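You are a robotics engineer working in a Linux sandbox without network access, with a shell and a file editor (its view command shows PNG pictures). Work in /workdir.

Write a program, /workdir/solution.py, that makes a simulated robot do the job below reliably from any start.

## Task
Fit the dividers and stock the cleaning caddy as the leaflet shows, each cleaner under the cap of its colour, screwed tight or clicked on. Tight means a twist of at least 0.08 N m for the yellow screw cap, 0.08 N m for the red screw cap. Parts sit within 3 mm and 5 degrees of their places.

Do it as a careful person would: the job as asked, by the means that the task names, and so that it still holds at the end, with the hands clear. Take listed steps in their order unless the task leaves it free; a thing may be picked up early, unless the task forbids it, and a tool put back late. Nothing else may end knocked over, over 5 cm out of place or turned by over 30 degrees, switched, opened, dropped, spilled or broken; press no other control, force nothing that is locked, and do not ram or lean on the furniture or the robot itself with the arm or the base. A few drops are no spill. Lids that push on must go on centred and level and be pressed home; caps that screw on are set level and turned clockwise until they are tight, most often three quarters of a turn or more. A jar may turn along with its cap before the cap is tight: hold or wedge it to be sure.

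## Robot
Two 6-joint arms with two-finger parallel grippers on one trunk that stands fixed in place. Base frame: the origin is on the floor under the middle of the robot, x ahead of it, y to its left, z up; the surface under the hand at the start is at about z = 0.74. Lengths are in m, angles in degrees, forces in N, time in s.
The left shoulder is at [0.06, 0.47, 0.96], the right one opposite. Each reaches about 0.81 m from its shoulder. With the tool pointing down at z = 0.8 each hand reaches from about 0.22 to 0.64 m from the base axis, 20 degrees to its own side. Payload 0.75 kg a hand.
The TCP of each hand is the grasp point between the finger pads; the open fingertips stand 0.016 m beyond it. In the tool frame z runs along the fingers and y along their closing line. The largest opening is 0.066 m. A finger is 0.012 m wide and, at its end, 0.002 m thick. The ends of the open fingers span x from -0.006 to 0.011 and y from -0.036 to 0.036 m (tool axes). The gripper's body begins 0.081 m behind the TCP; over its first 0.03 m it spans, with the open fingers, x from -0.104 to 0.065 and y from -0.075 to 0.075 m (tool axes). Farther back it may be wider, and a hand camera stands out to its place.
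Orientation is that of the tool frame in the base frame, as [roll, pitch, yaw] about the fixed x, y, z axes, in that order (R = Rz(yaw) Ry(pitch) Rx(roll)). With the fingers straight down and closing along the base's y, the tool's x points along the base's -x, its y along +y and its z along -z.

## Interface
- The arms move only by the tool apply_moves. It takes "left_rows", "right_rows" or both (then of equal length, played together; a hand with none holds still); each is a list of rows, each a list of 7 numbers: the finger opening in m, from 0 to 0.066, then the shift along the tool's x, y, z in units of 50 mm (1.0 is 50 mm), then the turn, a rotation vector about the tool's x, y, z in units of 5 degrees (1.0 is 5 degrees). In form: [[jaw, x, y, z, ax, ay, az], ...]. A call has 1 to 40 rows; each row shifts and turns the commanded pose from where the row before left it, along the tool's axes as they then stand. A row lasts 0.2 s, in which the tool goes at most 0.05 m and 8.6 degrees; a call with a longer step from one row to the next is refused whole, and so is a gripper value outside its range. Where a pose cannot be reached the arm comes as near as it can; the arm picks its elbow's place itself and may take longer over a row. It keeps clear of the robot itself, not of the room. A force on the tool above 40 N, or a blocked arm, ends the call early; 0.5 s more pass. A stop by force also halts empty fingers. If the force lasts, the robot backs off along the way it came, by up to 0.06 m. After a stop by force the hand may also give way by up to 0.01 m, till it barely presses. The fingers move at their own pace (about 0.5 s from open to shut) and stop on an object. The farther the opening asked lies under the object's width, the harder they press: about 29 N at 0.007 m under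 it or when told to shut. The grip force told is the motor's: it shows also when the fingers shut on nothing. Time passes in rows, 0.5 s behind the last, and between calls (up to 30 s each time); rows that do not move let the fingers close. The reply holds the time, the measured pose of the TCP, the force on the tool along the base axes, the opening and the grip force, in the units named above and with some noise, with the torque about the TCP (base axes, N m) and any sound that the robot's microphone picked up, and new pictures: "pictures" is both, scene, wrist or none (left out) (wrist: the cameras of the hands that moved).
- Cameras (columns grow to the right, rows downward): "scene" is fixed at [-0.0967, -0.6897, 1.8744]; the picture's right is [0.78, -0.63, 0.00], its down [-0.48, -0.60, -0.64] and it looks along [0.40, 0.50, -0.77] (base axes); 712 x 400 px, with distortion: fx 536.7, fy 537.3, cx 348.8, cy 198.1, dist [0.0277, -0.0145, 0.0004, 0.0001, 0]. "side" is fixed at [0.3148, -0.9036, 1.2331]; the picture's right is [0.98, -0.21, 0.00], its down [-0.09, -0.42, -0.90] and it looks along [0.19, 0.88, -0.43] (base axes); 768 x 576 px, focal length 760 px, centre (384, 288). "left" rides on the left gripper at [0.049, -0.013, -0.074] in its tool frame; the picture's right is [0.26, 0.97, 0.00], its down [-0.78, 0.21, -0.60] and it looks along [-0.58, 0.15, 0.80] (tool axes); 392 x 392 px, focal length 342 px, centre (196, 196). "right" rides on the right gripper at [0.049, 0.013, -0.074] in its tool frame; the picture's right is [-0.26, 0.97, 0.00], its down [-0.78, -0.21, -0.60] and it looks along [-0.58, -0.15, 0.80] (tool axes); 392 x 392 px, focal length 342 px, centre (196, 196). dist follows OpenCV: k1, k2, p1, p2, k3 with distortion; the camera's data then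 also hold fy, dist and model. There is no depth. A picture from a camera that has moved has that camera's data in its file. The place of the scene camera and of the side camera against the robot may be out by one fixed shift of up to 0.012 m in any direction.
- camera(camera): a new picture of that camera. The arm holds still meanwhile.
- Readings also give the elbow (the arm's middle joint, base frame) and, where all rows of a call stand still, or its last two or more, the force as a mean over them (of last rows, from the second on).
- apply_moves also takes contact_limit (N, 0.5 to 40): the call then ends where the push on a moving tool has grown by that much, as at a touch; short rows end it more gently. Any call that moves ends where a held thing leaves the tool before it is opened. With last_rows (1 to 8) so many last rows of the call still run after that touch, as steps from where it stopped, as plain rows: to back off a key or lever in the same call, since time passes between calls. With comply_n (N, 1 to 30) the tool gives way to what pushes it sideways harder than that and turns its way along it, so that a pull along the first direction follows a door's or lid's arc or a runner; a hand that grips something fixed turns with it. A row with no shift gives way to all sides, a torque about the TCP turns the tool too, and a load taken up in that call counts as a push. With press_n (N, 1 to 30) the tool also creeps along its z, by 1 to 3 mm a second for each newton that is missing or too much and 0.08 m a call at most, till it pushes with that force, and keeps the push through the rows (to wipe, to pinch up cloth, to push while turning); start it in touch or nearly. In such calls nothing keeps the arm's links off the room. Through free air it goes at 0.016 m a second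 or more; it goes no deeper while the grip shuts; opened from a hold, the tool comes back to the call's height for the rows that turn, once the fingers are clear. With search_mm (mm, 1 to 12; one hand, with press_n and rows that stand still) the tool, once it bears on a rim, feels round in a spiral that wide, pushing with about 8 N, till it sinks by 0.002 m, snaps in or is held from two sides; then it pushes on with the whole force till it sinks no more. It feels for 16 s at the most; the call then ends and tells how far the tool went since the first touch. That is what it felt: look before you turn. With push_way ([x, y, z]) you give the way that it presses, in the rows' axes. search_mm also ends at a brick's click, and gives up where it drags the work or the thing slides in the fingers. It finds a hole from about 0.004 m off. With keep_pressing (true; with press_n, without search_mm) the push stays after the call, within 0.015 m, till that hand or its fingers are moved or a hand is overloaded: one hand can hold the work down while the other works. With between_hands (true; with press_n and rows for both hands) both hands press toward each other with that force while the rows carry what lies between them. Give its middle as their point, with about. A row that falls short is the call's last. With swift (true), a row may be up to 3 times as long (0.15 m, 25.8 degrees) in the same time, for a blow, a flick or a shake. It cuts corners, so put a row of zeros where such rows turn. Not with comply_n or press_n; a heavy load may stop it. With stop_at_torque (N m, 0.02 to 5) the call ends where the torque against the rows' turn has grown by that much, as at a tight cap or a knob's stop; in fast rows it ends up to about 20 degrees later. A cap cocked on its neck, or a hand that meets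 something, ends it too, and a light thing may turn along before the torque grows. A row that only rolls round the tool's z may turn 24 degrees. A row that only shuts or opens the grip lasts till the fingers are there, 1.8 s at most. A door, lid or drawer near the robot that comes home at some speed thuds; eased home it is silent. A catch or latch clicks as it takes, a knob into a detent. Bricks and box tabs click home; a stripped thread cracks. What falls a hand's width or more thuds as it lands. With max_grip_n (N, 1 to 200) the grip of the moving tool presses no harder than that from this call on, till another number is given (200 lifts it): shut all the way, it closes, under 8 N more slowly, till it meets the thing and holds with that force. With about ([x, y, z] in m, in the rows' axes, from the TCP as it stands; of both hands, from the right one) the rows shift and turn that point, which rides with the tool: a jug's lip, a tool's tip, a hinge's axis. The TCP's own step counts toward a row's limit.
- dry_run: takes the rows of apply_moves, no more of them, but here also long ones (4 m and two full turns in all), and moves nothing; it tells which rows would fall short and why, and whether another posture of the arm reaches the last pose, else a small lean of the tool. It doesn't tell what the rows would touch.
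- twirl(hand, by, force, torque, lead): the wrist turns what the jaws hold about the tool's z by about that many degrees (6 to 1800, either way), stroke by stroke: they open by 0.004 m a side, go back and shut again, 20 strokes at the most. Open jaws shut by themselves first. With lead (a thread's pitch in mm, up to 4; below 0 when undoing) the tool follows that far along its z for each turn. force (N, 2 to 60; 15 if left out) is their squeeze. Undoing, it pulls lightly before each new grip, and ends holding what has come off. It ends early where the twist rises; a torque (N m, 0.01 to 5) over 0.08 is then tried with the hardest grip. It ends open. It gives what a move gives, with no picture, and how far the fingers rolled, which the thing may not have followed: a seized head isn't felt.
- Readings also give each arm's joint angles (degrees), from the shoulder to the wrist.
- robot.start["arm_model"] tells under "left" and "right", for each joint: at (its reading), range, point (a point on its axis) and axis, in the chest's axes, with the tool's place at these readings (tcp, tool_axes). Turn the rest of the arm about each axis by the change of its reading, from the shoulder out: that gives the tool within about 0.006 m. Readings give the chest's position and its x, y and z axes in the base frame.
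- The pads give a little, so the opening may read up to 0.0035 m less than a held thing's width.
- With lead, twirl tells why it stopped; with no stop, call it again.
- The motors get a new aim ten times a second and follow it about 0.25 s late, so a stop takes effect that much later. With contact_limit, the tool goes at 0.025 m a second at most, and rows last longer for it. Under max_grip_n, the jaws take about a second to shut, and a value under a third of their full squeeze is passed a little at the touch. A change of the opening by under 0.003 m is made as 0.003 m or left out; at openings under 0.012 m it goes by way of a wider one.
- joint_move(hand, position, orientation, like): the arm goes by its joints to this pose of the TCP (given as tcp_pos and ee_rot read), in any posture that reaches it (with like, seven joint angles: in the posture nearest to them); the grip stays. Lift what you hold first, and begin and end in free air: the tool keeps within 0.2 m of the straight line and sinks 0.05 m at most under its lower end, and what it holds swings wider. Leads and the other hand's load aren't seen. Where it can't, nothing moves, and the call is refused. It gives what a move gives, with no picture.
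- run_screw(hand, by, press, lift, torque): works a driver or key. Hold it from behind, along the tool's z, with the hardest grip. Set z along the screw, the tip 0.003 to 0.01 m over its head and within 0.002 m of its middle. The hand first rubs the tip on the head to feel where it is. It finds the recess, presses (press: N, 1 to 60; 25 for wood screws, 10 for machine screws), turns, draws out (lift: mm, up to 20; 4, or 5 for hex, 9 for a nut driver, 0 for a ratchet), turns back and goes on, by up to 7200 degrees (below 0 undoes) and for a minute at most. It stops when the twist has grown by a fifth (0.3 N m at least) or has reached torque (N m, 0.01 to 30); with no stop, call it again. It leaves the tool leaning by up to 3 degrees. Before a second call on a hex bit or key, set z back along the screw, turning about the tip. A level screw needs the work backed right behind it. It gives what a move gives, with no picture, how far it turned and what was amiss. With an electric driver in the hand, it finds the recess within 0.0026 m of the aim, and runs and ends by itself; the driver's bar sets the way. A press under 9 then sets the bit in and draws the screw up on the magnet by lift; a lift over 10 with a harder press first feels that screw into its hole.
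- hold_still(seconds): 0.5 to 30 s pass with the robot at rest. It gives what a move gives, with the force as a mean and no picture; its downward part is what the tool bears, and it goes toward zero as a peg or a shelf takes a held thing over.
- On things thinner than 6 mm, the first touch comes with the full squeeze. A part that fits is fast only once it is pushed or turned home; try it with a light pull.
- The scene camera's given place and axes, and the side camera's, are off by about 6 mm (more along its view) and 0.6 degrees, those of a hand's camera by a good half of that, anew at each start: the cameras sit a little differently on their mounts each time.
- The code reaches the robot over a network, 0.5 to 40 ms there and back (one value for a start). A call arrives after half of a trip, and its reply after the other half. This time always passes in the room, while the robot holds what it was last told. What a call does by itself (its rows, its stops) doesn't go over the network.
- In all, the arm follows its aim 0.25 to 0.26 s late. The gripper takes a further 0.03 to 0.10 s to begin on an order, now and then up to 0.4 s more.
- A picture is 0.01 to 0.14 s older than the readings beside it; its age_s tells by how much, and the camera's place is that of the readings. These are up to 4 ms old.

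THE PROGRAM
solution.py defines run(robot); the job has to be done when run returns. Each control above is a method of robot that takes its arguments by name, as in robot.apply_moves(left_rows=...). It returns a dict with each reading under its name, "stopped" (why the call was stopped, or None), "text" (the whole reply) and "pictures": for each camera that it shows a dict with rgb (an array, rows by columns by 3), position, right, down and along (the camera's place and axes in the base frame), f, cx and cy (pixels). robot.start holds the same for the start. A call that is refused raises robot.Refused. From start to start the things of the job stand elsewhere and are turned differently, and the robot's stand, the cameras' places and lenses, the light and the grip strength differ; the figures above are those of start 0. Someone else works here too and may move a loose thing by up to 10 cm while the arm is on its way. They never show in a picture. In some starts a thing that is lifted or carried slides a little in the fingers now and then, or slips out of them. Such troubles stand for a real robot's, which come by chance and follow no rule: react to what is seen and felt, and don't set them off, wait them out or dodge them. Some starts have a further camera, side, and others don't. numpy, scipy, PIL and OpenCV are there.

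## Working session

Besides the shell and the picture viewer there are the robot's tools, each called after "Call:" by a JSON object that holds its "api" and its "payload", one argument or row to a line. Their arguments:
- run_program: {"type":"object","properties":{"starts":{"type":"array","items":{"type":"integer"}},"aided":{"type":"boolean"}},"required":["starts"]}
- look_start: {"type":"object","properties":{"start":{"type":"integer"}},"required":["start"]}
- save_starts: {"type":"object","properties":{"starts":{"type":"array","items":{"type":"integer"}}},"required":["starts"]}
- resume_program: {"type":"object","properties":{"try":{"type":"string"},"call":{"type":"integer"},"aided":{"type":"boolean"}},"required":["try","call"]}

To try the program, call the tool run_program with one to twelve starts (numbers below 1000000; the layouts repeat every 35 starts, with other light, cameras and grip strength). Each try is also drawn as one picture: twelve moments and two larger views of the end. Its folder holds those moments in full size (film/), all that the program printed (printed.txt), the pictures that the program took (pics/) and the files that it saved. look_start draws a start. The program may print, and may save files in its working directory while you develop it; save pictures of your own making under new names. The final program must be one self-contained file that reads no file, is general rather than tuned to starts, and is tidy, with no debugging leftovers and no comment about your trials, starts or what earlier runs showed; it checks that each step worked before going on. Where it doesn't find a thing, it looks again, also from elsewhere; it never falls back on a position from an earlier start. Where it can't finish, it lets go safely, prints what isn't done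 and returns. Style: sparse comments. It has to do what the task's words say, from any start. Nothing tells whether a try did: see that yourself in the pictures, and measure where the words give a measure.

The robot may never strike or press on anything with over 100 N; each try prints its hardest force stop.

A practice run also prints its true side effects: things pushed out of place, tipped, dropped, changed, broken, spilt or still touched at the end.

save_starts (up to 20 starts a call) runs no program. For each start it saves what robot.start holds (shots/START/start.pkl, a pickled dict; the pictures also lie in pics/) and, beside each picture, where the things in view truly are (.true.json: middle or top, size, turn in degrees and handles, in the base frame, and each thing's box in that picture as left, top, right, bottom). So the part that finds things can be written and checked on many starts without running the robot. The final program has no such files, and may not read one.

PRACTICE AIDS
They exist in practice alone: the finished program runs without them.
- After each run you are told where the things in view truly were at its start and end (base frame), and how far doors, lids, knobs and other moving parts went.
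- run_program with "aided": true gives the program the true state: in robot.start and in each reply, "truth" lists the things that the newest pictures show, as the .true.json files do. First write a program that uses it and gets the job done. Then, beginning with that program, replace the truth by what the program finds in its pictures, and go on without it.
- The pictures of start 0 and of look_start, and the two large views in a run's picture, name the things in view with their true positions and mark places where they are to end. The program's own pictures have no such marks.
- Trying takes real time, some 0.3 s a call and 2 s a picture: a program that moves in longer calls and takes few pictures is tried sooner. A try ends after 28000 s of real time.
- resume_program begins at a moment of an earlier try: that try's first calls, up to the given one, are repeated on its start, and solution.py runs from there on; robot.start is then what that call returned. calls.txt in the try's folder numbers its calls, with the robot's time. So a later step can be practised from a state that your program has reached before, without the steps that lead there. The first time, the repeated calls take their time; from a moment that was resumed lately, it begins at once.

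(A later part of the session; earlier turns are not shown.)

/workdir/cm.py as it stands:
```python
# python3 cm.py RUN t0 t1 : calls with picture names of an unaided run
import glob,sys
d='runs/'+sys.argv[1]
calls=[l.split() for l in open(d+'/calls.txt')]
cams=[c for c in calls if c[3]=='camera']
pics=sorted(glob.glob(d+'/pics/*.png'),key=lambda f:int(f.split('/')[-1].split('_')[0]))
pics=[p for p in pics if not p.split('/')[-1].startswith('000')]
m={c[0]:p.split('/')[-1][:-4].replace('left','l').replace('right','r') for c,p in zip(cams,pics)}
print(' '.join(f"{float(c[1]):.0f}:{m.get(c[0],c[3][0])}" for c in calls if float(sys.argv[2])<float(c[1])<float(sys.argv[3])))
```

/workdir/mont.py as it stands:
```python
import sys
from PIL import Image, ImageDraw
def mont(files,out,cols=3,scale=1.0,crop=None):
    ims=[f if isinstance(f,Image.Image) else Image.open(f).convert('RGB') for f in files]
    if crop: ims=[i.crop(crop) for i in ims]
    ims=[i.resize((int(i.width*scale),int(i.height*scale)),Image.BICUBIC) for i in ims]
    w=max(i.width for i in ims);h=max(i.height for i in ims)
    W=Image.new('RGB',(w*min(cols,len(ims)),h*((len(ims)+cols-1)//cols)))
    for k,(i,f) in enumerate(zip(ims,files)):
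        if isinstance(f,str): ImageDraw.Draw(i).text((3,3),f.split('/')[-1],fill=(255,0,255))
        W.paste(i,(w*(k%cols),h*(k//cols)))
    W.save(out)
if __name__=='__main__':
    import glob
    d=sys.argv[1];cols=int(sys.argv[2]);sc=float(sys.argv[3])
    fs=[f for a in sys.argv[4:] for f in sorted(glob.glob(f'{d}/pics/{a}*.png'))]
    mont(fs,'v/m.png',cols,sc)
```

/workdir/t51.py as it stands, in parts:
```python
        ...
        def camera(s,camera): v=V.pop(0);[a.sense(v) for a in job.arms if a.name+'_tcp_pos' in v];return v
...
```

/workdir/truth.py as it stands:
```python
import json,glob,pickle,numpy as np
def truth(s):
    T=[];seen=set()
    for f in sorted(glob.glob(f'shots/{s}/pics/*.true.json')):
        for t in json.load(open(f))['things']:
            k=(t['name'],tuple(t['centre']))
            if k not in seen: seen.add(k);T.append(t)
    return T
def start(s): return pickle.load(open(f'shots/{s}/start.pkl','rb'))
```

View /workdir/runs/062_start7008/film.png

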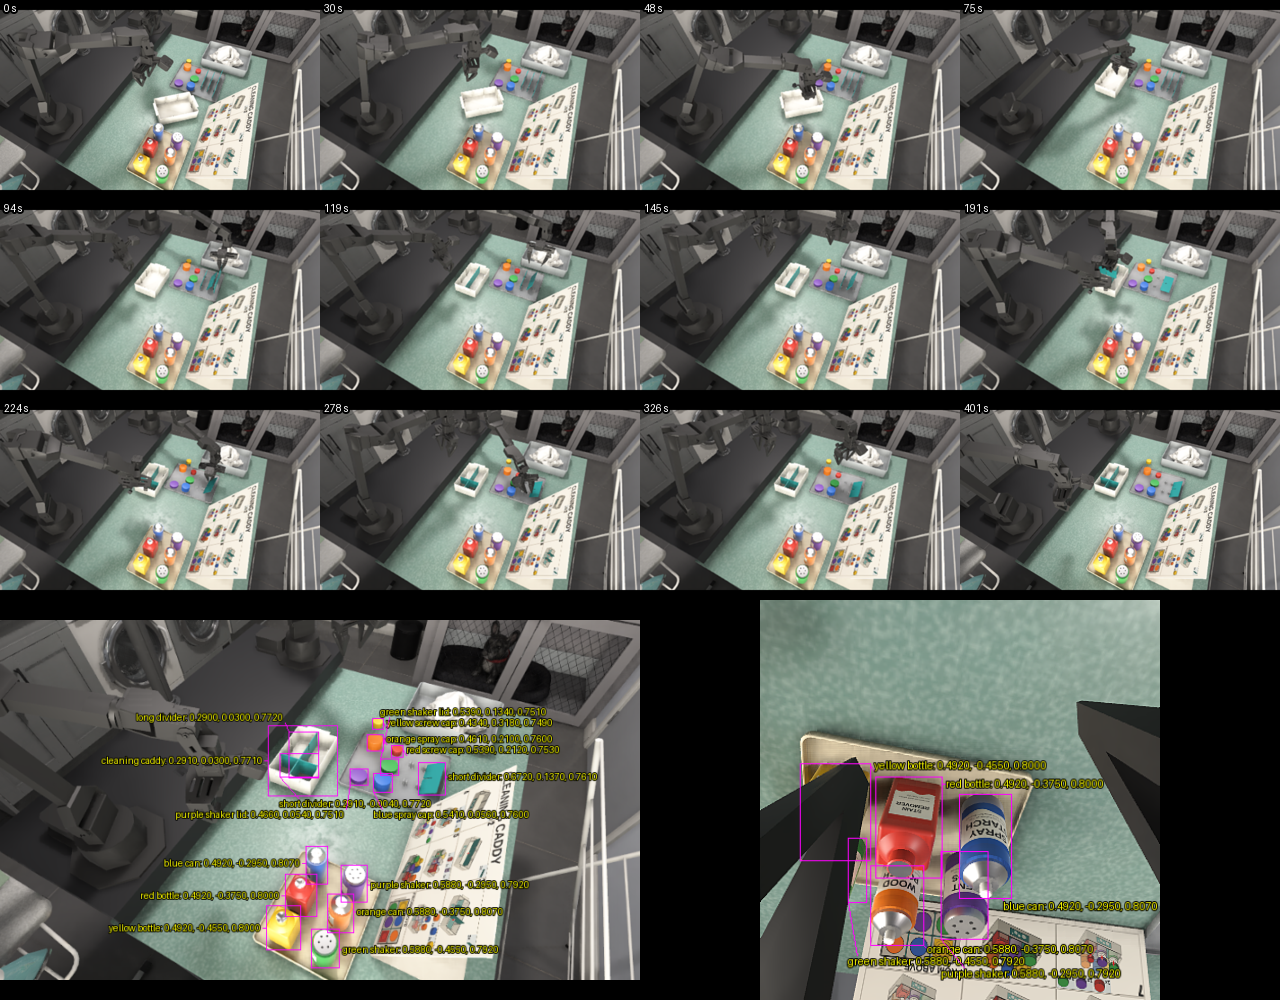

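```bash
cd /workdir && python3 cm.py 062_start7008 80 330
```

```text
81:a 81:079_l 82:a 84:a 85:a 87:a 88:a 89:a 90:a 94:a 101:a 101:092_l 101:093_r 102:a 102:095_l 102:096_r 107:a 107:099_l 107:100_r 109:a 109:102_l 109:103_r 111:a 111:105_l 111:106_r 112:a 113:a 114:a 114:111_l 114:112_r 117:a 117:114_l 118:a 119:a 120:j 121:a 122:a 123:a 123:j 124:a 125:a 125:125_r 129:a 129:128_l 133:a 133:130_l 134:a 136:a 136:j 137:a 138:a 139:a 140:j 140:a 141:a 141:141_r 145:a 145:144_l 148:a 148:146_l 149:a 151:a 152:a 153:a 154:j 155:a 156:a 157:a 158:j 158:a 159:a 159:159_r 163:a 163:162_l 165:a 165:164_l 167:a 167:166_l 168:a 168:168_l 176:a 176:171_l 178:a 180:a 181:a 182:a 183:a 186:a 191:a 191:180_l 191:181_r 192:a 192:183_l 193:184_r 193:a 195:a 195:187_l 195:188_r 200:a 200:190_l 200:191_r 202:a 202:194_l 202:195_r 203:a 203:197_l 204:198_r 204:a 206:a 207:a 207:202_l 207:203_r 209:a 209:205_l 211:a 211:207_l 212:a 212:210_l 214:a 214:212_l 217:a 217:214_l 219:a 221:a 222:a 223:a 224:a 226:a 227:j 228:a 228:a 230:a 230:j 231:a 233:a 233:229_r 237:a 237:232_l 239:a 239:234_l 240:a 240:236_l 242:a 242:238_l 246:a 246:240_l 247:a 249:a 250:a 252:a 252:j 253:a 254:a 255:a 256:j 256:a 257:a 257:253_r 261:a 261:255_l 263:a 263:258_l 264:a 264:260_l 266:a 266:262_l 270:a 270:264_l 271:a 273:a 274:a 275:a 276:a 278:a 279:a 280:j 281:a 281:a 282:a 283:j 284:a 285:a 285:280_r 288:a 288:282_l 290:a 290:284_l 292:a 292:286_l 293:a 293:289_l 296:a 297:a 298:j 299:a 300:a 301:a 301:j 302:a 303:a 303:299_r 306:a 306:301_l 308:a 308:304_l 310:a 310:306_l 311:a 311:308_l 314:a 316:a 316:j 317:a 318:a 319:a 320:j 320:a 321:a 321:318_r 324:a 324:320_l 326:a 326:323_l 328:a 328:325_l 329:a 329:327_l
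```

```bash
cd /workdir && python3 mont.py runs/062_start7008 4 0.9 079 114 128 130 144 146 162 171
```

```text
(no output)
```

View /workdir/v/m.png

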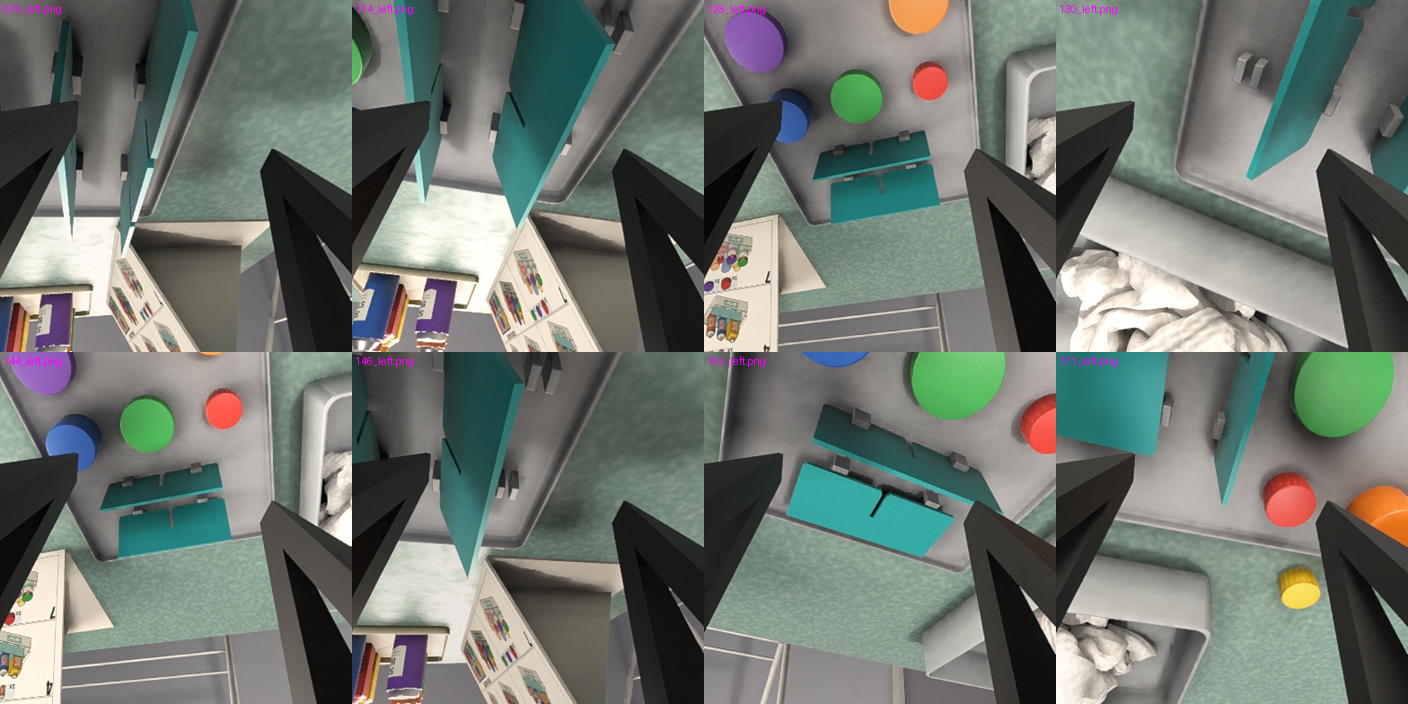

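```bash
cd /workdir && ls runs/062_start7008/film; python3 - <<'E'
from PIL import Image
from mont import mont
import glob
d='runs/062_start7008/'
fs=sorted(glob.glob(d+'film/*'))
ims=[Image.open(f).convert('RGB') for f in fs]
print([i.size for i in ims])
W,H=ims[0].size
c=[i.crop((int(W*.5),int(H*.2),int(W*.78),int(H*.6))).resize((600,480),Image.BICUBIC) for i in ims[3:6]]
c+=[Image.open(glob.glob(d+f'pics/{n}*.png')[0]).convert('RGB').resize((520,520),Image.BICUBIC) for n in ('114','128','130')]
mont(c,'v/m.png',3,0.9)
E
sed -n 70,92p runs/062_start7008/calls.txt
```

```text
00_0s.png
01_30s.png
02_48s.png
03_75s.png
04_94s.png
05_119s.png
06_145s.png
07_191s.png
08_224s.png
09_278s.png
10_326s.png
11_401s.png
[(640, 400), (640, 400), (640, 400), (640, 400), (640, 400), (640, 400), (640, 400), (640, 400), (640, 400), (640, 400), (640, 400), (640, 400)]
70 85.3 s apply_moves
71 87.0 s apply_moves
72 88.0 s apply_moves
73 88.9 s apply_moves
74 90.0 s apply_moves
75 94.2 s apply_moves
76 100.6 s apply_moves
77 100.6 s camera
78 100.7 s camera
79 102.0 s apply_moves
80 102.0 s camera
81 102.1 s camera
82 106.7 s apply_moves
83 106.7 s camera
84 106.8 s camera
85 108.9 s apply_moves
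86 108.9 s camera
87 109.0 s camera
88 110.6 s apply_moves
89 110.6 s camera
90 110.7 s camera
91 111.8 s apply_moves
92 113.1 s apply_moves
```

View /workdir/v/m.png

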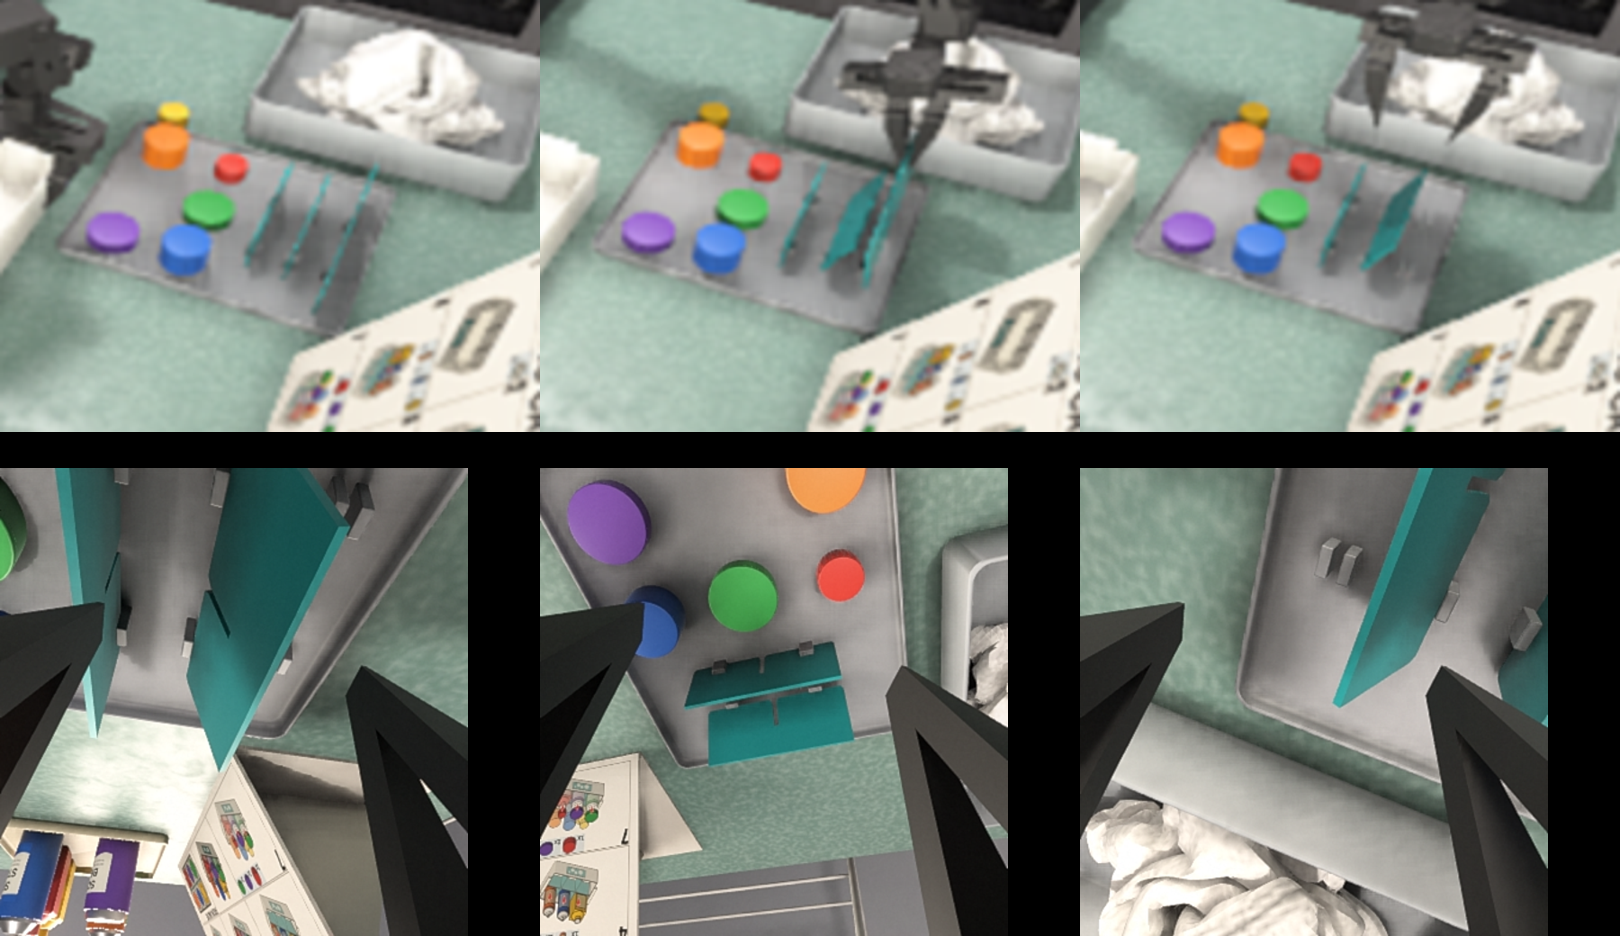

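```bash
cd /workdir && cat > solution.py <<'E'
import sys
sys.path.insert(0,'/workdir')
import truth
def run(robot):
    s=robot.start
    print({k:s[k] for k in s if k.startswith('left_')})
    for c in ('left','scene'):
        r=robot.camera(camera=c)
    for t in r['truth']:
        if 'divider' in t['name'] or 'red screw' in t['name']: print({k:v for k,v in t.items() if k not in('box','handles')})
E
sed -n 64,70p runs/062_start7008/calls.txt
```

```text
64 78.0 s apply_moves
65 78.0 s camera
66 81.4 s apply_moves
67 81.4 s camera
68 82.5 s apply_moves
69 83.6 s apply_moves
70 85.3 s apply_moves
```

Call:
{"api": "resume_program", "payload": {
  "try": "062_start7008",
  "call": 73,
  "aided": true
}}

```text
start 7008: the program ran to its end; ended at 89 s after 2 calls; force stops 0; side effects: divider long is still touched; picture: runs/063_start7008/film.png
truly, at the start (base frame, m): cleaning caddy middle [0.505, -0.108, 0.771], turned -140.0 degrees; long divider middle [0.668, 0.17, 0.772], turned -90.0 degrees; short divider middle [0.628, 0.17, 0.772], turned -90.0 degrees; short divider middle [0.588, 0.17, 0.772], turned -90.0 degrees; yellow bottle middle [0.492, -0.455, 0.8], turned -90.0 degrees; blue can middle [0.492, -0.295, 0.807], turned -90.0 degrees; orange can middle [0.588, -0.375, 0.807], turned -90.0 degrees; green shaker middle [0.588, -0.455, 0.792], turned -90.0 degrees; purple shaker middle [0.588, -0.295, 0.792], turned -90.0 degrees; red bottle middle [0.492, -0.375, 0.8], turned -90.0 degrees; yellow screw cap middle [0.434, 0.318, 0.749], turned 131.0 degrees; blue spray cap middle [0.526, 0.092, 0.76], turned -90.0 degrees; orange spray cap middle [0.448, 0.248, 0.76], turned -90.0 degrees; green shaker lid middle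 [0.526, 0.17, 0.751], turned -90.0 degrees; purple shaker lid middle [0.448, 0.092, 0.751], turned -90.0 degrees; red screw cap middle [0.526, 0.248, 0.753], turned -90.0 degrees
truly, at the end (base frame, m): cleaning caddy middle [0.296, 0.029, 0.771], turned -90.0 degrees; long divider middle [0.661, 0.172, 0.772], turned -89.0 degrees; short divider middle [0.622, 0.171, 0.772], turned -89.0 degrees; short divider middle [0.582, 0.171, 0.772], turned -89.0 degrees; yellow bottle middle [0.492, -0.455, 0.8], turned -90.0 degrees; blue can middle [0.492, -0.295, 0.807], turned -90.0 degrees; orange can middle [0.588, -0.375, 0.807], turned -90.0 degrees; green shaker middle [0.588, -0.455, 0.792], turned -90.0 degrees; purple shaker middle [0.588, -0.295, 0.792], turned -90.0 degrees; red bottle middle [0.492, -0.375, 0.8], turned -90.0 degrees; yellow screw cap middle [0.434, 0.318, 0.749], turned 131.0 degrees; blue spray cap middle [0.522, 0.092, 0.76], turned -89.0 degrees; orange spray cap middle [0.442, 0.247, 0.76], turned -89.0 degrees; green shaker lid middle [0.521, 0.17, 0.751], turned -89.0 degrees; purple shaker lid middle [0.444, 0.091, 0.751], turned -89.0 degrees; red screw cap middle [0.521, 0.248, 0.753], turned -89.0 degrees
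{'left_tcp_pos': [0.6593, 0.2482, 0.7915], 'left_ee_rot': [168.5, 22.5, 87.8], 'left_contact_force': [11.6, -2.4, 0.1], 'left_mean force': [11.51, -2.48, -0.67], 'left_wrist_torque': [0.16, 0.56, 0.08], 'left_grip_width': 0.0029, 'left_grasp_force': 33.7, 'left_joint angles': [14.5, 61.3, 0.0, 44.2, 22.0, 59.6, -84.2], 'left_elbow': [0.342, 0.3972, 1.0519]}
{'name': 'long divider', 'centre': [0.661, 0.172, 0.772], 'size': [0.202, 0.003, 0.056], 'yaw': -89.0, 'tilt': 4, 'foot_top_z': [0.744, 0.8]}
{'name': 'short divider', 'centre': [0.622, 0.171, 0.772], 'size': [0.131, 0.003, 0.056], 'yaw': -89.0, 'tilt': 0, 'foot_top_z': [0.744, 0.8]}
{'name': 'short divider', 'centre': [0.582, 0.171, 0.772], 'size': [0.131, 0.003, 0.056], 'yaw': -89.0, 'tilt': 0, 'foot_top_z': [0.744, 0.8]}
{'name': 'red screw cap', 'centre': [0.521, 0.248, 0.753], 'size': [0.036, 0.036, 0.019], 'yaw': -89.0, 'tilt': 0, 'foot_top_z': [0.744, 0.763]}
```

Call:
{"api": "resume_program", "payload": {
  "try": "062_start7008",
  "call": 74,
  "aided": true
}}

```text
start 7008: the program ran to its end; ended at 90 s after 2 calls; force stops 0; side effects: divider long is still touched; picture: runs/064_start7008/film.png
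truly, at the start (base frame, m): cleaning caddy middle [0.505, -0.108, 0.771], turned -140.0 degrees; long divider middle [0.668, 0.17, 0.772], turned -90.0 degrees; short divider middle [0.628, 0.17, 0.772], turned -90.0 degrees; short divider middle [0.588, 0.17, 0.772], turned -90.0 degrees; yellow bottle middle [0.492, -0.455, 0.8], turned -90.0 degrees; blue can middle [0.492, -0.295, 0.807], turned -90.0 degrees; orange can middle [0.588, -0.375, 0.807], turned -90.0 degrees; green shaker middle [0.588, -0.455, 0.792], turned -90.0 degrees; purple shaker middle [0.588, -0.295, 0.792], turned -90.0 degrees; red bottle middle [0.492, -0.375, 0.8], turned -90.0 degrees; yellow screw cap middle [0.434, 0.318, 0.749], turned 131.0 degrees; blue spray cap middle [0.526, 0.092, 0.76], turned -90.0 degrees; orange spray cap middle [0.448, 0.248, 0.76], turned -90.0 degrees; green shaker lid middle [0.526, 0.17, 0.751], turned -90.0 degrees; purple shaker lid middle [0.448, 0.092, 0.751], turned -90.0 degrees; red screw cap middle [0.526, 0.248, 0.753], turned -90.0 degrees
truly, at the end (base frame, m): cleaning caddy middle [0.296, 0.029, 0.771], turned -90.0 degrees; long divider middle [0.661, 0.17, 0.813], turned -89.0 degrees; short divider middle [0.632, 0.171, 0.783], turned -89.0 degrees; short divider middle [0.582, 0.169, 0.772], turned -89.0 degrees; yellow bottle middle [0.492, -0.455, 0.8], turned -90.0 degrees; blue can middle [0.492, -0.295, 0.807], turned -90.0 degrees; orange can middle [0.588, -0.375, 0.807], turned -90.0 degrees; green shaker middle [0.588, -0.455, 0.792], turned -90.0 degrees; purple shaker middle [0.588, -0.295, 0.792], turned -90.0 degrees; red bottle middle [0.492, -0.375, 0.8], turned -90.0 degrees; yellow screw cap middle [0.434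, 0.318, 0.749], turned 131.0 degrees; blue spray cap middle [0.52, 0.091, 0.76], turned -89.0 degrees; orange spray cap middle [0.442, 0.247, 0.76], turned -89.0 degrees; green shaker lid middle [0.52, 0.169, 0.751], turned -89.0 degrees; purple shaker lid middle [0.444, 0.09, 0.751], turned -89.0 degrees; red screw cap middle [0.519, 0.247, 0.753], turned -90.0 degrees
{'left_tcp_pos': [0.6586, 0.2464, 0.8332], 'left_ee_rot': [168.1, 22.7, 87.4], 'left_contact_force': [1.0, -0.2, -2.7], 'left_wrist_torque': [-0.02, -0.07, 0.02], 'left_grip_width': 0.002, 'left_grasp_force': 33.3, 'left_joint angles': [14.6, 57.6, 0.0, 43.3, 21.3, 63.5, -82.6], 'left_elbow': [0.3361, 0.3982, 1.0702]}
{'name': 'long divider', 'centre': [0.661, 0.17, 0.813], 'size': [0.202, 0.003, 0.056], 'yaw': -89.0, 'tilt': 11, 'foot_top_z': [0.785, 0.842]}
{'name': 'short divider', 'centre': [0.632, 0.171, 0.783], 'size': [0.131, 0.003, 0.056], 'yaw': -89.0, 'tilt': 22, 'foot_top_z': [0.756, 0.809]}
{'name': 'short divider', 'centre': [0.582, 0.169, 0.772], 'size': [0.131, 0.003, 0.056], 'yaw': -89.0, 'tilt': 0, 'foot_top_z': [0.744, 0.8]}
{'name': 'red screw cap', 'centre': [0.519, 0.247, 0.753], 'size': [0.036, 0.036, 0.019], 'yaw': -90.0, 'tilt': 0, 'foot_top_z': [0.744, 0.763]}
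```

```bash
cd /workdir && cat > solution.py <<'E'
import numpy as np
from scipy.spatial.transform import Rotation
def run(robot):
    s=robot.start
    R=Rotation.from_euler('xyz',s['left_ee_rot'],degrees=True).as_matrix()
    for k in range(10):
        r=robot.apply_moves(left_rows=[[0,*(R.T@[0,0,0.004/0.05]).tolist(),0,0,0]],pictures='scene')
        print(r['left_tcp_pos'],r['left_ee_rot'][0],[(t['centre'][0],t['centre'][2],t['tilt']) for t in r['truth'] if 'divider' in t['name'] or 'red screw' in t['name']])
E
cat src/g_body.py
```

```text
FAST, STEADY, SLOW = 0.04, 0.025, 0.008
OPEN = 0.066


class Trouble(Exception):
    pass


def raised(T, dz):
    return frame(T[:3, 3] + UP * dz, T[:3, :3])


@lru_cache(maxsize=None)
def skin(solid, pitch):
    """Points spread over a solid's surface."""
    corners, points = solid.verts, []
    for a, b, c in corners[ConvexHull(corners).simplices]:
        n = int(max(norm(a - b), norm(b - c), norm(c - a)) / pitch) + 1
        points += [a + (b - a) * i / n + (c - a) * j / n for i in range(n + 1) for j in range(n + 1 - i)]
    points = np.vstack([corners, points])
    return points[np.unique(np.rint(points / pitch * 1.5), axis=0, return_index=True)[1]]


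@lru_cache(maxsize=None)
def hand_skin(jaw, pitch=0.009):
    return np.vstack([skin(s, pitch) for s in finger_shapes(jaw, False)] + [skin(s, 0.02) for s in GRIPPER])


class Body(Scene):
    """Moving and looking."""

    def __init__(self, robot):
        super().__init__(robot.start)
        self.robot, self.heard = robot, ""

    def call(self, control, **arguments):
        try:
            reply = getattr(self.robot, control)(**arguments)
        except self.robot.Refused as refusal:
            raise Trouble(f"{control} was refused: {refusal}")
        self.heard += str(reply.get("heard", ""))
        for arm in self.arms:
            arm.sense(reply)
        return reply

    def snap(self, arm):
        return self.robot.camera(camera=arm.name)["pictures"][arm.name]

    def shoot(self, arm):
        pic = Picture(self.snap(arm), arm.gains)
        arm.took(pic)
        return pic

    def look(self, arm, focus):
        return self.observe(arm, self.shoot(arm), self.known(), focus)

    def bones(self, arm, T):
        """Balls that cover the forearm, the hand and its load: their centres and radii."""
        q, y = arm.joints(T, -4 * DEG), max(arm.jaw, arm.width) / MM / 2
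        points = arm.chain(arm.q if q is None else q)[1]
        balls = np.array([(3, y, 0, 19), (3, -y, 0, 19), (0, y + 17, -40, 28), (0, -y - 17, -40, 28),
                          (0, 45, -90, 42), (0, -45, -90, 42), (42, 0, -90, 30),
                          (-45, 0, -130, 40), (-90, 0, -125, 38), (0, 0, -150, 45)]) * MM
        balls = np.vstack([balls, np.insert(self.load_skin(arm, 0.03), 3, 0.008, axis=1)])
        fore = np.c_[np.linspace(points[2], points[3], 6), np.full(6, 0.05)]
        return np.vstack([np.c_[carry(T, balls[:, :3]), balls[:, 3]], fore])

    def other(self, arm):
        return self.left if arm is self.right else self.right

    def apart(self, arm, T, balls=None):
        other = self.other(arm)
        a, b = self.bones(arm, T), self.bones(other, other.where()) if balls is None else balls
        return (np.linalg.norm(a[:, None, :3] - b[:, :3], axis=2) - a[:, 3:] - b[:, 3]).min()

    def room(self, points, skip):
        """How near the points come to any thing."""
        least = min(0.04, KEEP_OUT.distance(points))
        for thing in self.known() + ([] if self.rack.pose is None else [self.tray]):
            if thing in skip:
                continue
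            near = carry(inv(thing.where()), points)
            near = near[np.linalg.norm(near - thing.middle, axis=1) < thing.radius + least]
            for solid in thing.solids if len(near) else ():
                least = min(least, solid.distance(near))
        return least

    def load_of(self, arm):
        return [thing for thing in self.known() if thing.rides_on(arm)]

    def load_skin(self, arm, pitch):
        poses = {thing: inv(arm.where()) @ thing.where() for thing in self.load_of(arm)}
        points = [carry(T, skin(solid, pitch)) for thing, T in poses.items() for solid in thing.solids]
        return np.vstack([np.zeros((0, 3))] + points)

    def clearance(self, arm, T):
        """Room around the hand and its load in free travel; trays are allowed for by height alone."""
        hand = hand_skin(round(arm.width if arm.held else arm.jaw, 3))
        points = carry(T, np.vstack([hand, self.load_skin(arm, 0.015)]))
        return min(self.room(points, self.load_of(arm)), points[:, 2].min() - TABLE - 0.015)

    @staticmethod
    def route(arm, goals, pace, start=None):
        """A joint path through the goals, along straight lines where the joints allow; None if out of range."""
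        q = arm.q if start is None else start
        path, T = [], arm.reached(q)
        for goal in goals:
            end = arm.joints(goal, -3 * DEG)
            if end is None:
                return None
            rough = arm.side * (end[0] - q[0] - end[5] + q[5])
            change = goal[:3, :3] @ T[:3, :3].T
            turn = rough + wrap(heading(change) - rough)
            rest, shift = rotvec(about(2, -turn) @ change), goal[:3, 3] - T[:3, 3]
            n = int(max(norm(shift), np.hypot(turn, norm(rest)) / 3.5) / pace) + 1
            line = [arm.joints(frame(T[:3, 3] + f * shift, about(2, f * turn) @ rot(f * rest) @ T[:3, :3]), -5 * DEG)
                    for f in np.arange(1, n + 1) / n]
            if any(step is None for step in line) or np.abs(np.diff([q] + line, axis=0)).max() > 25 * DEG:
                line = list(np.linspace(q, end, int(norm((end - q) * LEVERS) / pace) + 2)[1:])
            path, T, q = path + line, goal, end
        return path

    def follow(self, paths, free=True):
        """Lead the arms along their joint paths."""
        before = {arm: arm.q for arm in paths}
        rows = {arm: arm.rows(path) for arm, path in paths.items()}
        count = max(map(len, rows.values()))
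        rows = {arm: np.array(own + [[arm.jaw] + [0] * 6] * (count - len(own))) for arm, own in rows.items()}
        for first in range(0, count, 40):
            part = {arm.name + "_rows": own[first:first + 40].tolist() for arm, own in rows.items()}
            reply = self.call("apply_moves", **part)
            stopped = reply["stopped"] or ("out of reach" if "out of reach" in reply["text"] else None)
            if stopped:
                for arm in paths:
                    arm.aim = arm.read
                raise Trouble(f"stopped on the way: {stopped}")
        for arm in self.arms:
            if arm.slipped():
                raise Trouble(f"the {arm.held.name} has slipped")
        for arm in paths if free else ():
            arm.learn(before[arm])

    def move(self, arm, *goals, pace=STEADY, free=True):
        path = self.route(arm, goals, pace)
        if path is None:
            raise Trouble(f"the {arm.name} hand does not reach that far")
        self.follow({arm: path}, free)

    def settle(self, arm, goal, point=(0, 0, 0), within=MM, tries=4):
        """Come down anew until this point of the tool is at its place; the joints stop a little at random."""
        for k in range(tries):
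            miss = carry(goal, point) - carry(arm.where(), point)
            if norm(miss[:2]) < within * (1 + k / 8) and abs(miss[2]) < 3.5 * MM:
                return
            self.move(arm, self.drawn_in(arm, raised(goal, 0.007)), goal, pace=0.005)

    @staticmethod
    def drawn_in(arm, T):
        """The pose itself if it is in reach, else the nearest such pose toward the shoulder."""
        inward = (arm.shoulder - T[:3, 3]) * (1, 1, 0)
        for step in np.arange(0, 0.16, 0.01):
            near = frame(T[:3, 3] + step * inward / norm(inward), T[:3, :3])
            if arm.joints(near) is not None:
                return near
        return T

    def leaned(self, arm, T, pivot):
        """The pose itself if it is in reach, else the pose tipped about the pivot until it is."""
        axis = about(2, self.bearing(arm, pivot))[:, 1]
        for angle in np.arange(0, 12) * DEG:
            near = frame(pivot, rot(-angle * axis)) @ frame(-pivot) @ T
            if arm.joints(near, -DEG) is not None:
                return near
        return T

    def way_to(self, arm, goal, start=None):
        """A joint path to the goal over everything in between."""
        here, best = arm.reached(arm.q if start is None else start), None
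        pace, margin = (STEADY, 0.028) if arm.held else (FAST, 0.018)  # a load may have slid down in the fingers
        at_ends = min(margin, self.clearance(arm, here) - MM, self.clearance(arm, goal) - MM)

        def wanted(T):
            return margin if min(norm((T - end)[:2, 3]) for end in (here, goal)) > 0.03 else at_ends

        for rise in (None, 0, 0.02, 0.04, 0.07, 0.1, 0.14):
            level = max(here[2, 3], goal[2, 3]) + (rise or 0)
            vias = [self.drawn_in(arm, raised(T, level - T[2, 3])) for T in (here, goal) if level > T[2, 3] + MM]
            path = self.route(arm, ([] if rise is None else vias) + [goal], pace, start)
            if path:
                spare = min(self.clearance(arm, T) - wanted(T) for T in map(arm.reached, path))
                if spare >= 0:
                    return path
                if best is None or spare > best[0] + 2 * MM:
                    best = spare, path
        if best is None:
            raise Trouble(f"the {arm.name} hand has no way to go")
        return best[1]

    def way_past(self, arm, goal):
        """A way to the goal past the other arm, if need be round by the arm's own side; None if there is none."""
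        path = self.way_to(arm, goal)
        if self.brushes(arm, path):
            path = self.way_to(arm, self.home(arm))
            path = path + self.way_to(arm, goal, path[-1])
        return None if self.brushes(arm, path) else path

    def travel(self, arm, goal):
        """Go to the goal, at half speed near the other arm; that one goes home if it is in the way."""
        path, other, eased = self.way_past(arm, goal), self.other(arm), [arm.q]
        if path is None:
            self.follow({other: self.way_to(other, self.home(other))})
        for q in path or self.way_to(arm, goal):
            eased += [(eased[-1] + q) / 2, q] if self.apart(arm, arm.reached(q)) < 0.05 else [q]
        self.follow({arm: eased[1:]})

    def brushes(self, arm, path):
        return min(self.apart(arm, arm.reached(q)) for q in path) < min(0.029, self.apart(arm, arm.where()) - MM)

    def back_off(self, arm, height):
        """Rise after a push or a stop."""
        goal = self.drawn_in(arm, raised(arm.where(), height))
        if arm.joints(goal, -3 * DEG) is None:
            goal = arm.reached(np.clip(arm.q - (0, height / LEVERS[1], 0, 0, 0, 0), LOWEST, HIGHEST))
        self.move(arm, goal, pace=0.015, free=False)
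        self.take_aim(arm)

    def take_aim(self, arm):
        """Give the motors a known aim, where the arm stands."""
        arm.aim = arm.chain(arm.q - arm.rest(arm.q))[0]
        self.call("joint_move", hand=arm.name, position=arm.aim[:3, 3].tolist(),
                  orientation=Rotation.from_matrix(arm.aim[:3, :3]).as_euler("xyz", degrees=True).tolist(),
                  like=np.degrees(np.insert(arm.q, 2, 0)).tolist())

    def jaws(self, arm, opening, **options):
        arm.jaw = float(np.clip(opening, 0, OPEN))
        return self.call("apply_moves", **{arm.name + "_rows": [[arm.jaw, 0, 0, 0, 0, 0, 0]]}, **options)

    @staticmethod
    def vantages(arm, target, yaw, lean, distance, swing):
        """Poses in reach whose camera has the target in the middle, each with its distance from the wish."""
        options = [(abs(turn) + abs(tip) + 90 * abs(scale - 1), turn, tip, scale) for turn, tip, scale in product(
            range(-swing, swing + 1, 15), range(-30, 41, 10), (1, 0.85, 1.15, 1.3, 1.5, 0.7))]
        for cost, turn, tip, scale in sorted(options, key=lambda option: option[0]):
            R = pointing(yaw + turn * DEG, lean + tip * DEG)
            T = frame(target - R @ carry(arm.camera.pose, UP * distance * scale), R)
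            if T[2, 3] > TABLE + 0.08 and arm.joints(T, 6 * DEG) is not None:
                yield cost, T

    def first_clear(self, arm, options, works=(), passes=()):
        """The first pose that has room, clear of where the other hand works and passes, and a way past the former."""
        works, passes = ([self.bones(self.other(arm), T) for T in poses] for poses in (works, passes))
        cut_off = []
        for _, T in options:
            homeward = (self.home(arm) - T)[:3, 3]
            way = [(frame(f * homeward) @ T, balls, 0.032 - 0.03 * f) for f in (0, 0.2, 0.4) for balls in works]
            way += [(T, balls, 0.032) for balls in passes]
            if all(self.apart(arm, P, balls) > least for P, balls, least in way) and self.clearance(arm, T) > 0.03:
                if not works or self.way_past(arm, T):
                    return T
                cut_off.append(T)
                if len(cut_off) == 8:
                    break
        if not cut_off:
            raise Trouble(f"the {arm.name} camera has no place to look from")
        return cut_off[0]

    def vantage(self, arm, target, yaw, lean, distance):
        return self.first_clear(arm, self.vantages(arm, target, yaw, lean, distance, 60))

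    @staticmethod
    def bearing(arm, point):
        return np.arctan2(*(point - arm.shoulder)[1::-1])

    @staticmethod
    def home(arm):
        return frame((0.3, -0.33 * arm.side, 1.0), pointing(arm.side * 25 * DEG))
```

Call:
{"api": "resume_program", "payload": {
  "try": "062_start7008",
  "call": 73,
  "aided": true
}}

```text
start 7008: the program ran to its end; ended at 96 s after 10 calls; force stops 0; side effects: divider long is still touched; picture: runs/065_start7008/film.png
truly, at the start (base frame, m): cleaning caddy middle [0.505, -0.108, 0.771], turned -140.0 degrees; long divider middle [0.668, 0.17, 0.772], turned -90.0 degrees; short divider middle [0.628, 0.17, 0.772], turned -90.0 degrees; short divider middle [0.588, 0.17, 0.772], turned -90.0 degrees; yellow bottle middle [0.492, -0.455, 0.8], turned -90.0 degrees; blue can middle [0.492, -0.295, 0.807], turned -90.0 degrees; orange can middle [0.588, -0.375, 0.807], turned -90.0 degrees; green shaker middle [0.588, -0.455, 0.792], turned -90.0 degrees; purple shaker middle [0.588, -0.295, 0.792], turned -90.0 degrees; red bottle middle [0.492, -0.375, 0.8], turned -90.0 degrees; yellow screw cap middle [0.434, 0.318, 0.749], turned 131.0 degrees; blue spray cap middle [0.526, 0.092, 0.76], turned -90.0 degrees; orange spray cap middle [0.448, 0.248, 0.76], turned -90.0 degrees; green shaker lid middle [0.526, 0.17, 0.751], turned -90.0 degrees; purple shaker lid middle [0.448, 0.092, 0.751], turned -90.0 degrees; red screw cap middle [0.526, 0.248, 0.753], turned -90.0 degrees
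truly, at the end (base frame, m): cleaning caddy middle [0.296, 0.029, 0.771], turned -90.0 degrees; long divider middle [0.657, 0.169, 0.806], turned -90.0 degrees; short divider middle [0.623, 0.168, 0.772], turned -90.0 degrees; short divider middle [0.582, 0.171, 0.772], turned -90.0 degrees; yellow bottle middle [0.492, -0.455, 0.8], turned -90.0 degrees; blue can middle [0.492, -0.295, 0.807], turned -90.0 degrees; orange can middle [0.588, -0.375, 0.807], turned -90.0 degrees; green shaker middle [0.588, -0.455, 0.792], turned -90.0 degrees; purple shaker middle [0.588, -0.295, 0.792], turned -90.0 degrees; red bottle middle [0.492, -0.375, 0.8], turned -90.0 degrees; yellow screw cap middle [0.434, 0.318, 0.749], turned 131.0 degrees; blue spray cap middle [0.515, 0.091, 0.76], turned -90.0 degrees; orange spray cap middle [0.442, 0.246, 0.76], turned -90.0 degrees; green shaker lid middle [0.518, 0.169, 0.751], turned -90.0 degrees; purple shaker lid middle [0.443, 0.09, 0.751], turned -90.0 degrees; red screw cap middle [0.518, 0.247, 0.753], turned -90.0 degrees
[0.6589, 0.2484, 0.7914] 168.8 [(0.66, 0.772, 4), (0.621, 0.772, 0), (0.581, 0.772, 0), (0.52, 0.753, 0)]
[0.6584, 0.2485, 0.7937] 168.8 [(0.66, 0.774, 5), (0.621, 0.774, 0), (0.581, 0.774, 0), (0.52, 0.755, 0)]
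[0.6576, 0.2479, 0.7968] 169.0 [(0.659, 0.777, 5), (0.62, 0.776, 1), (0.58, 0.776, 1), (0.519, 0.756, 1)]
[0.6568, 0.2479, 0.7992] 169.1 [(0.659, 0.78, 6), (0.62, 0.778, 2), (0.58, 0.777, 2), (0.519, 0.757, 2)]
[0.6564, 0.2477, 0.8026] 169.1 [(0.658, 0.783, 7), (0.619, 0.781, 2), (0.579, 0.78, 2), (0.519, 0.759, 2)]
[0.656, 0.2473, 0.8066] 169.1 [(0.658, 0.787, 8), (0.619, 0.784, 4), (0.579, 0.782, 4), (0.519, 0.76, 3)]
[0.6552, 0.2472, 0.8086] 169.3 [(0.657, 0.789, 8), (0.618, 0.786, 4), (0.578, 0.783, 4), (0.518, 0.761, 4)]
[0.6552, 0.246, 0.8137] 169.0 [(0.657, 0.794, 9), (0.618, 0.79, 5), (0.578, 0.787, 5), (0.519, 0.763, 5)]
[0.6558, 0.2453, 0.8213] 168.5 [(0.657, 0.802, 10), (0.623, 0.781, 4), (0.583, 0.776, 3), (0.518, 0.755, 2)]
[0.6558, 0.2451, 0.8255] 168.5 [(0.657, 0.806, 11), (0.623, 0.772, 3), (0.582, 0.772, 0), (0.518, 0.753, 0)]
```

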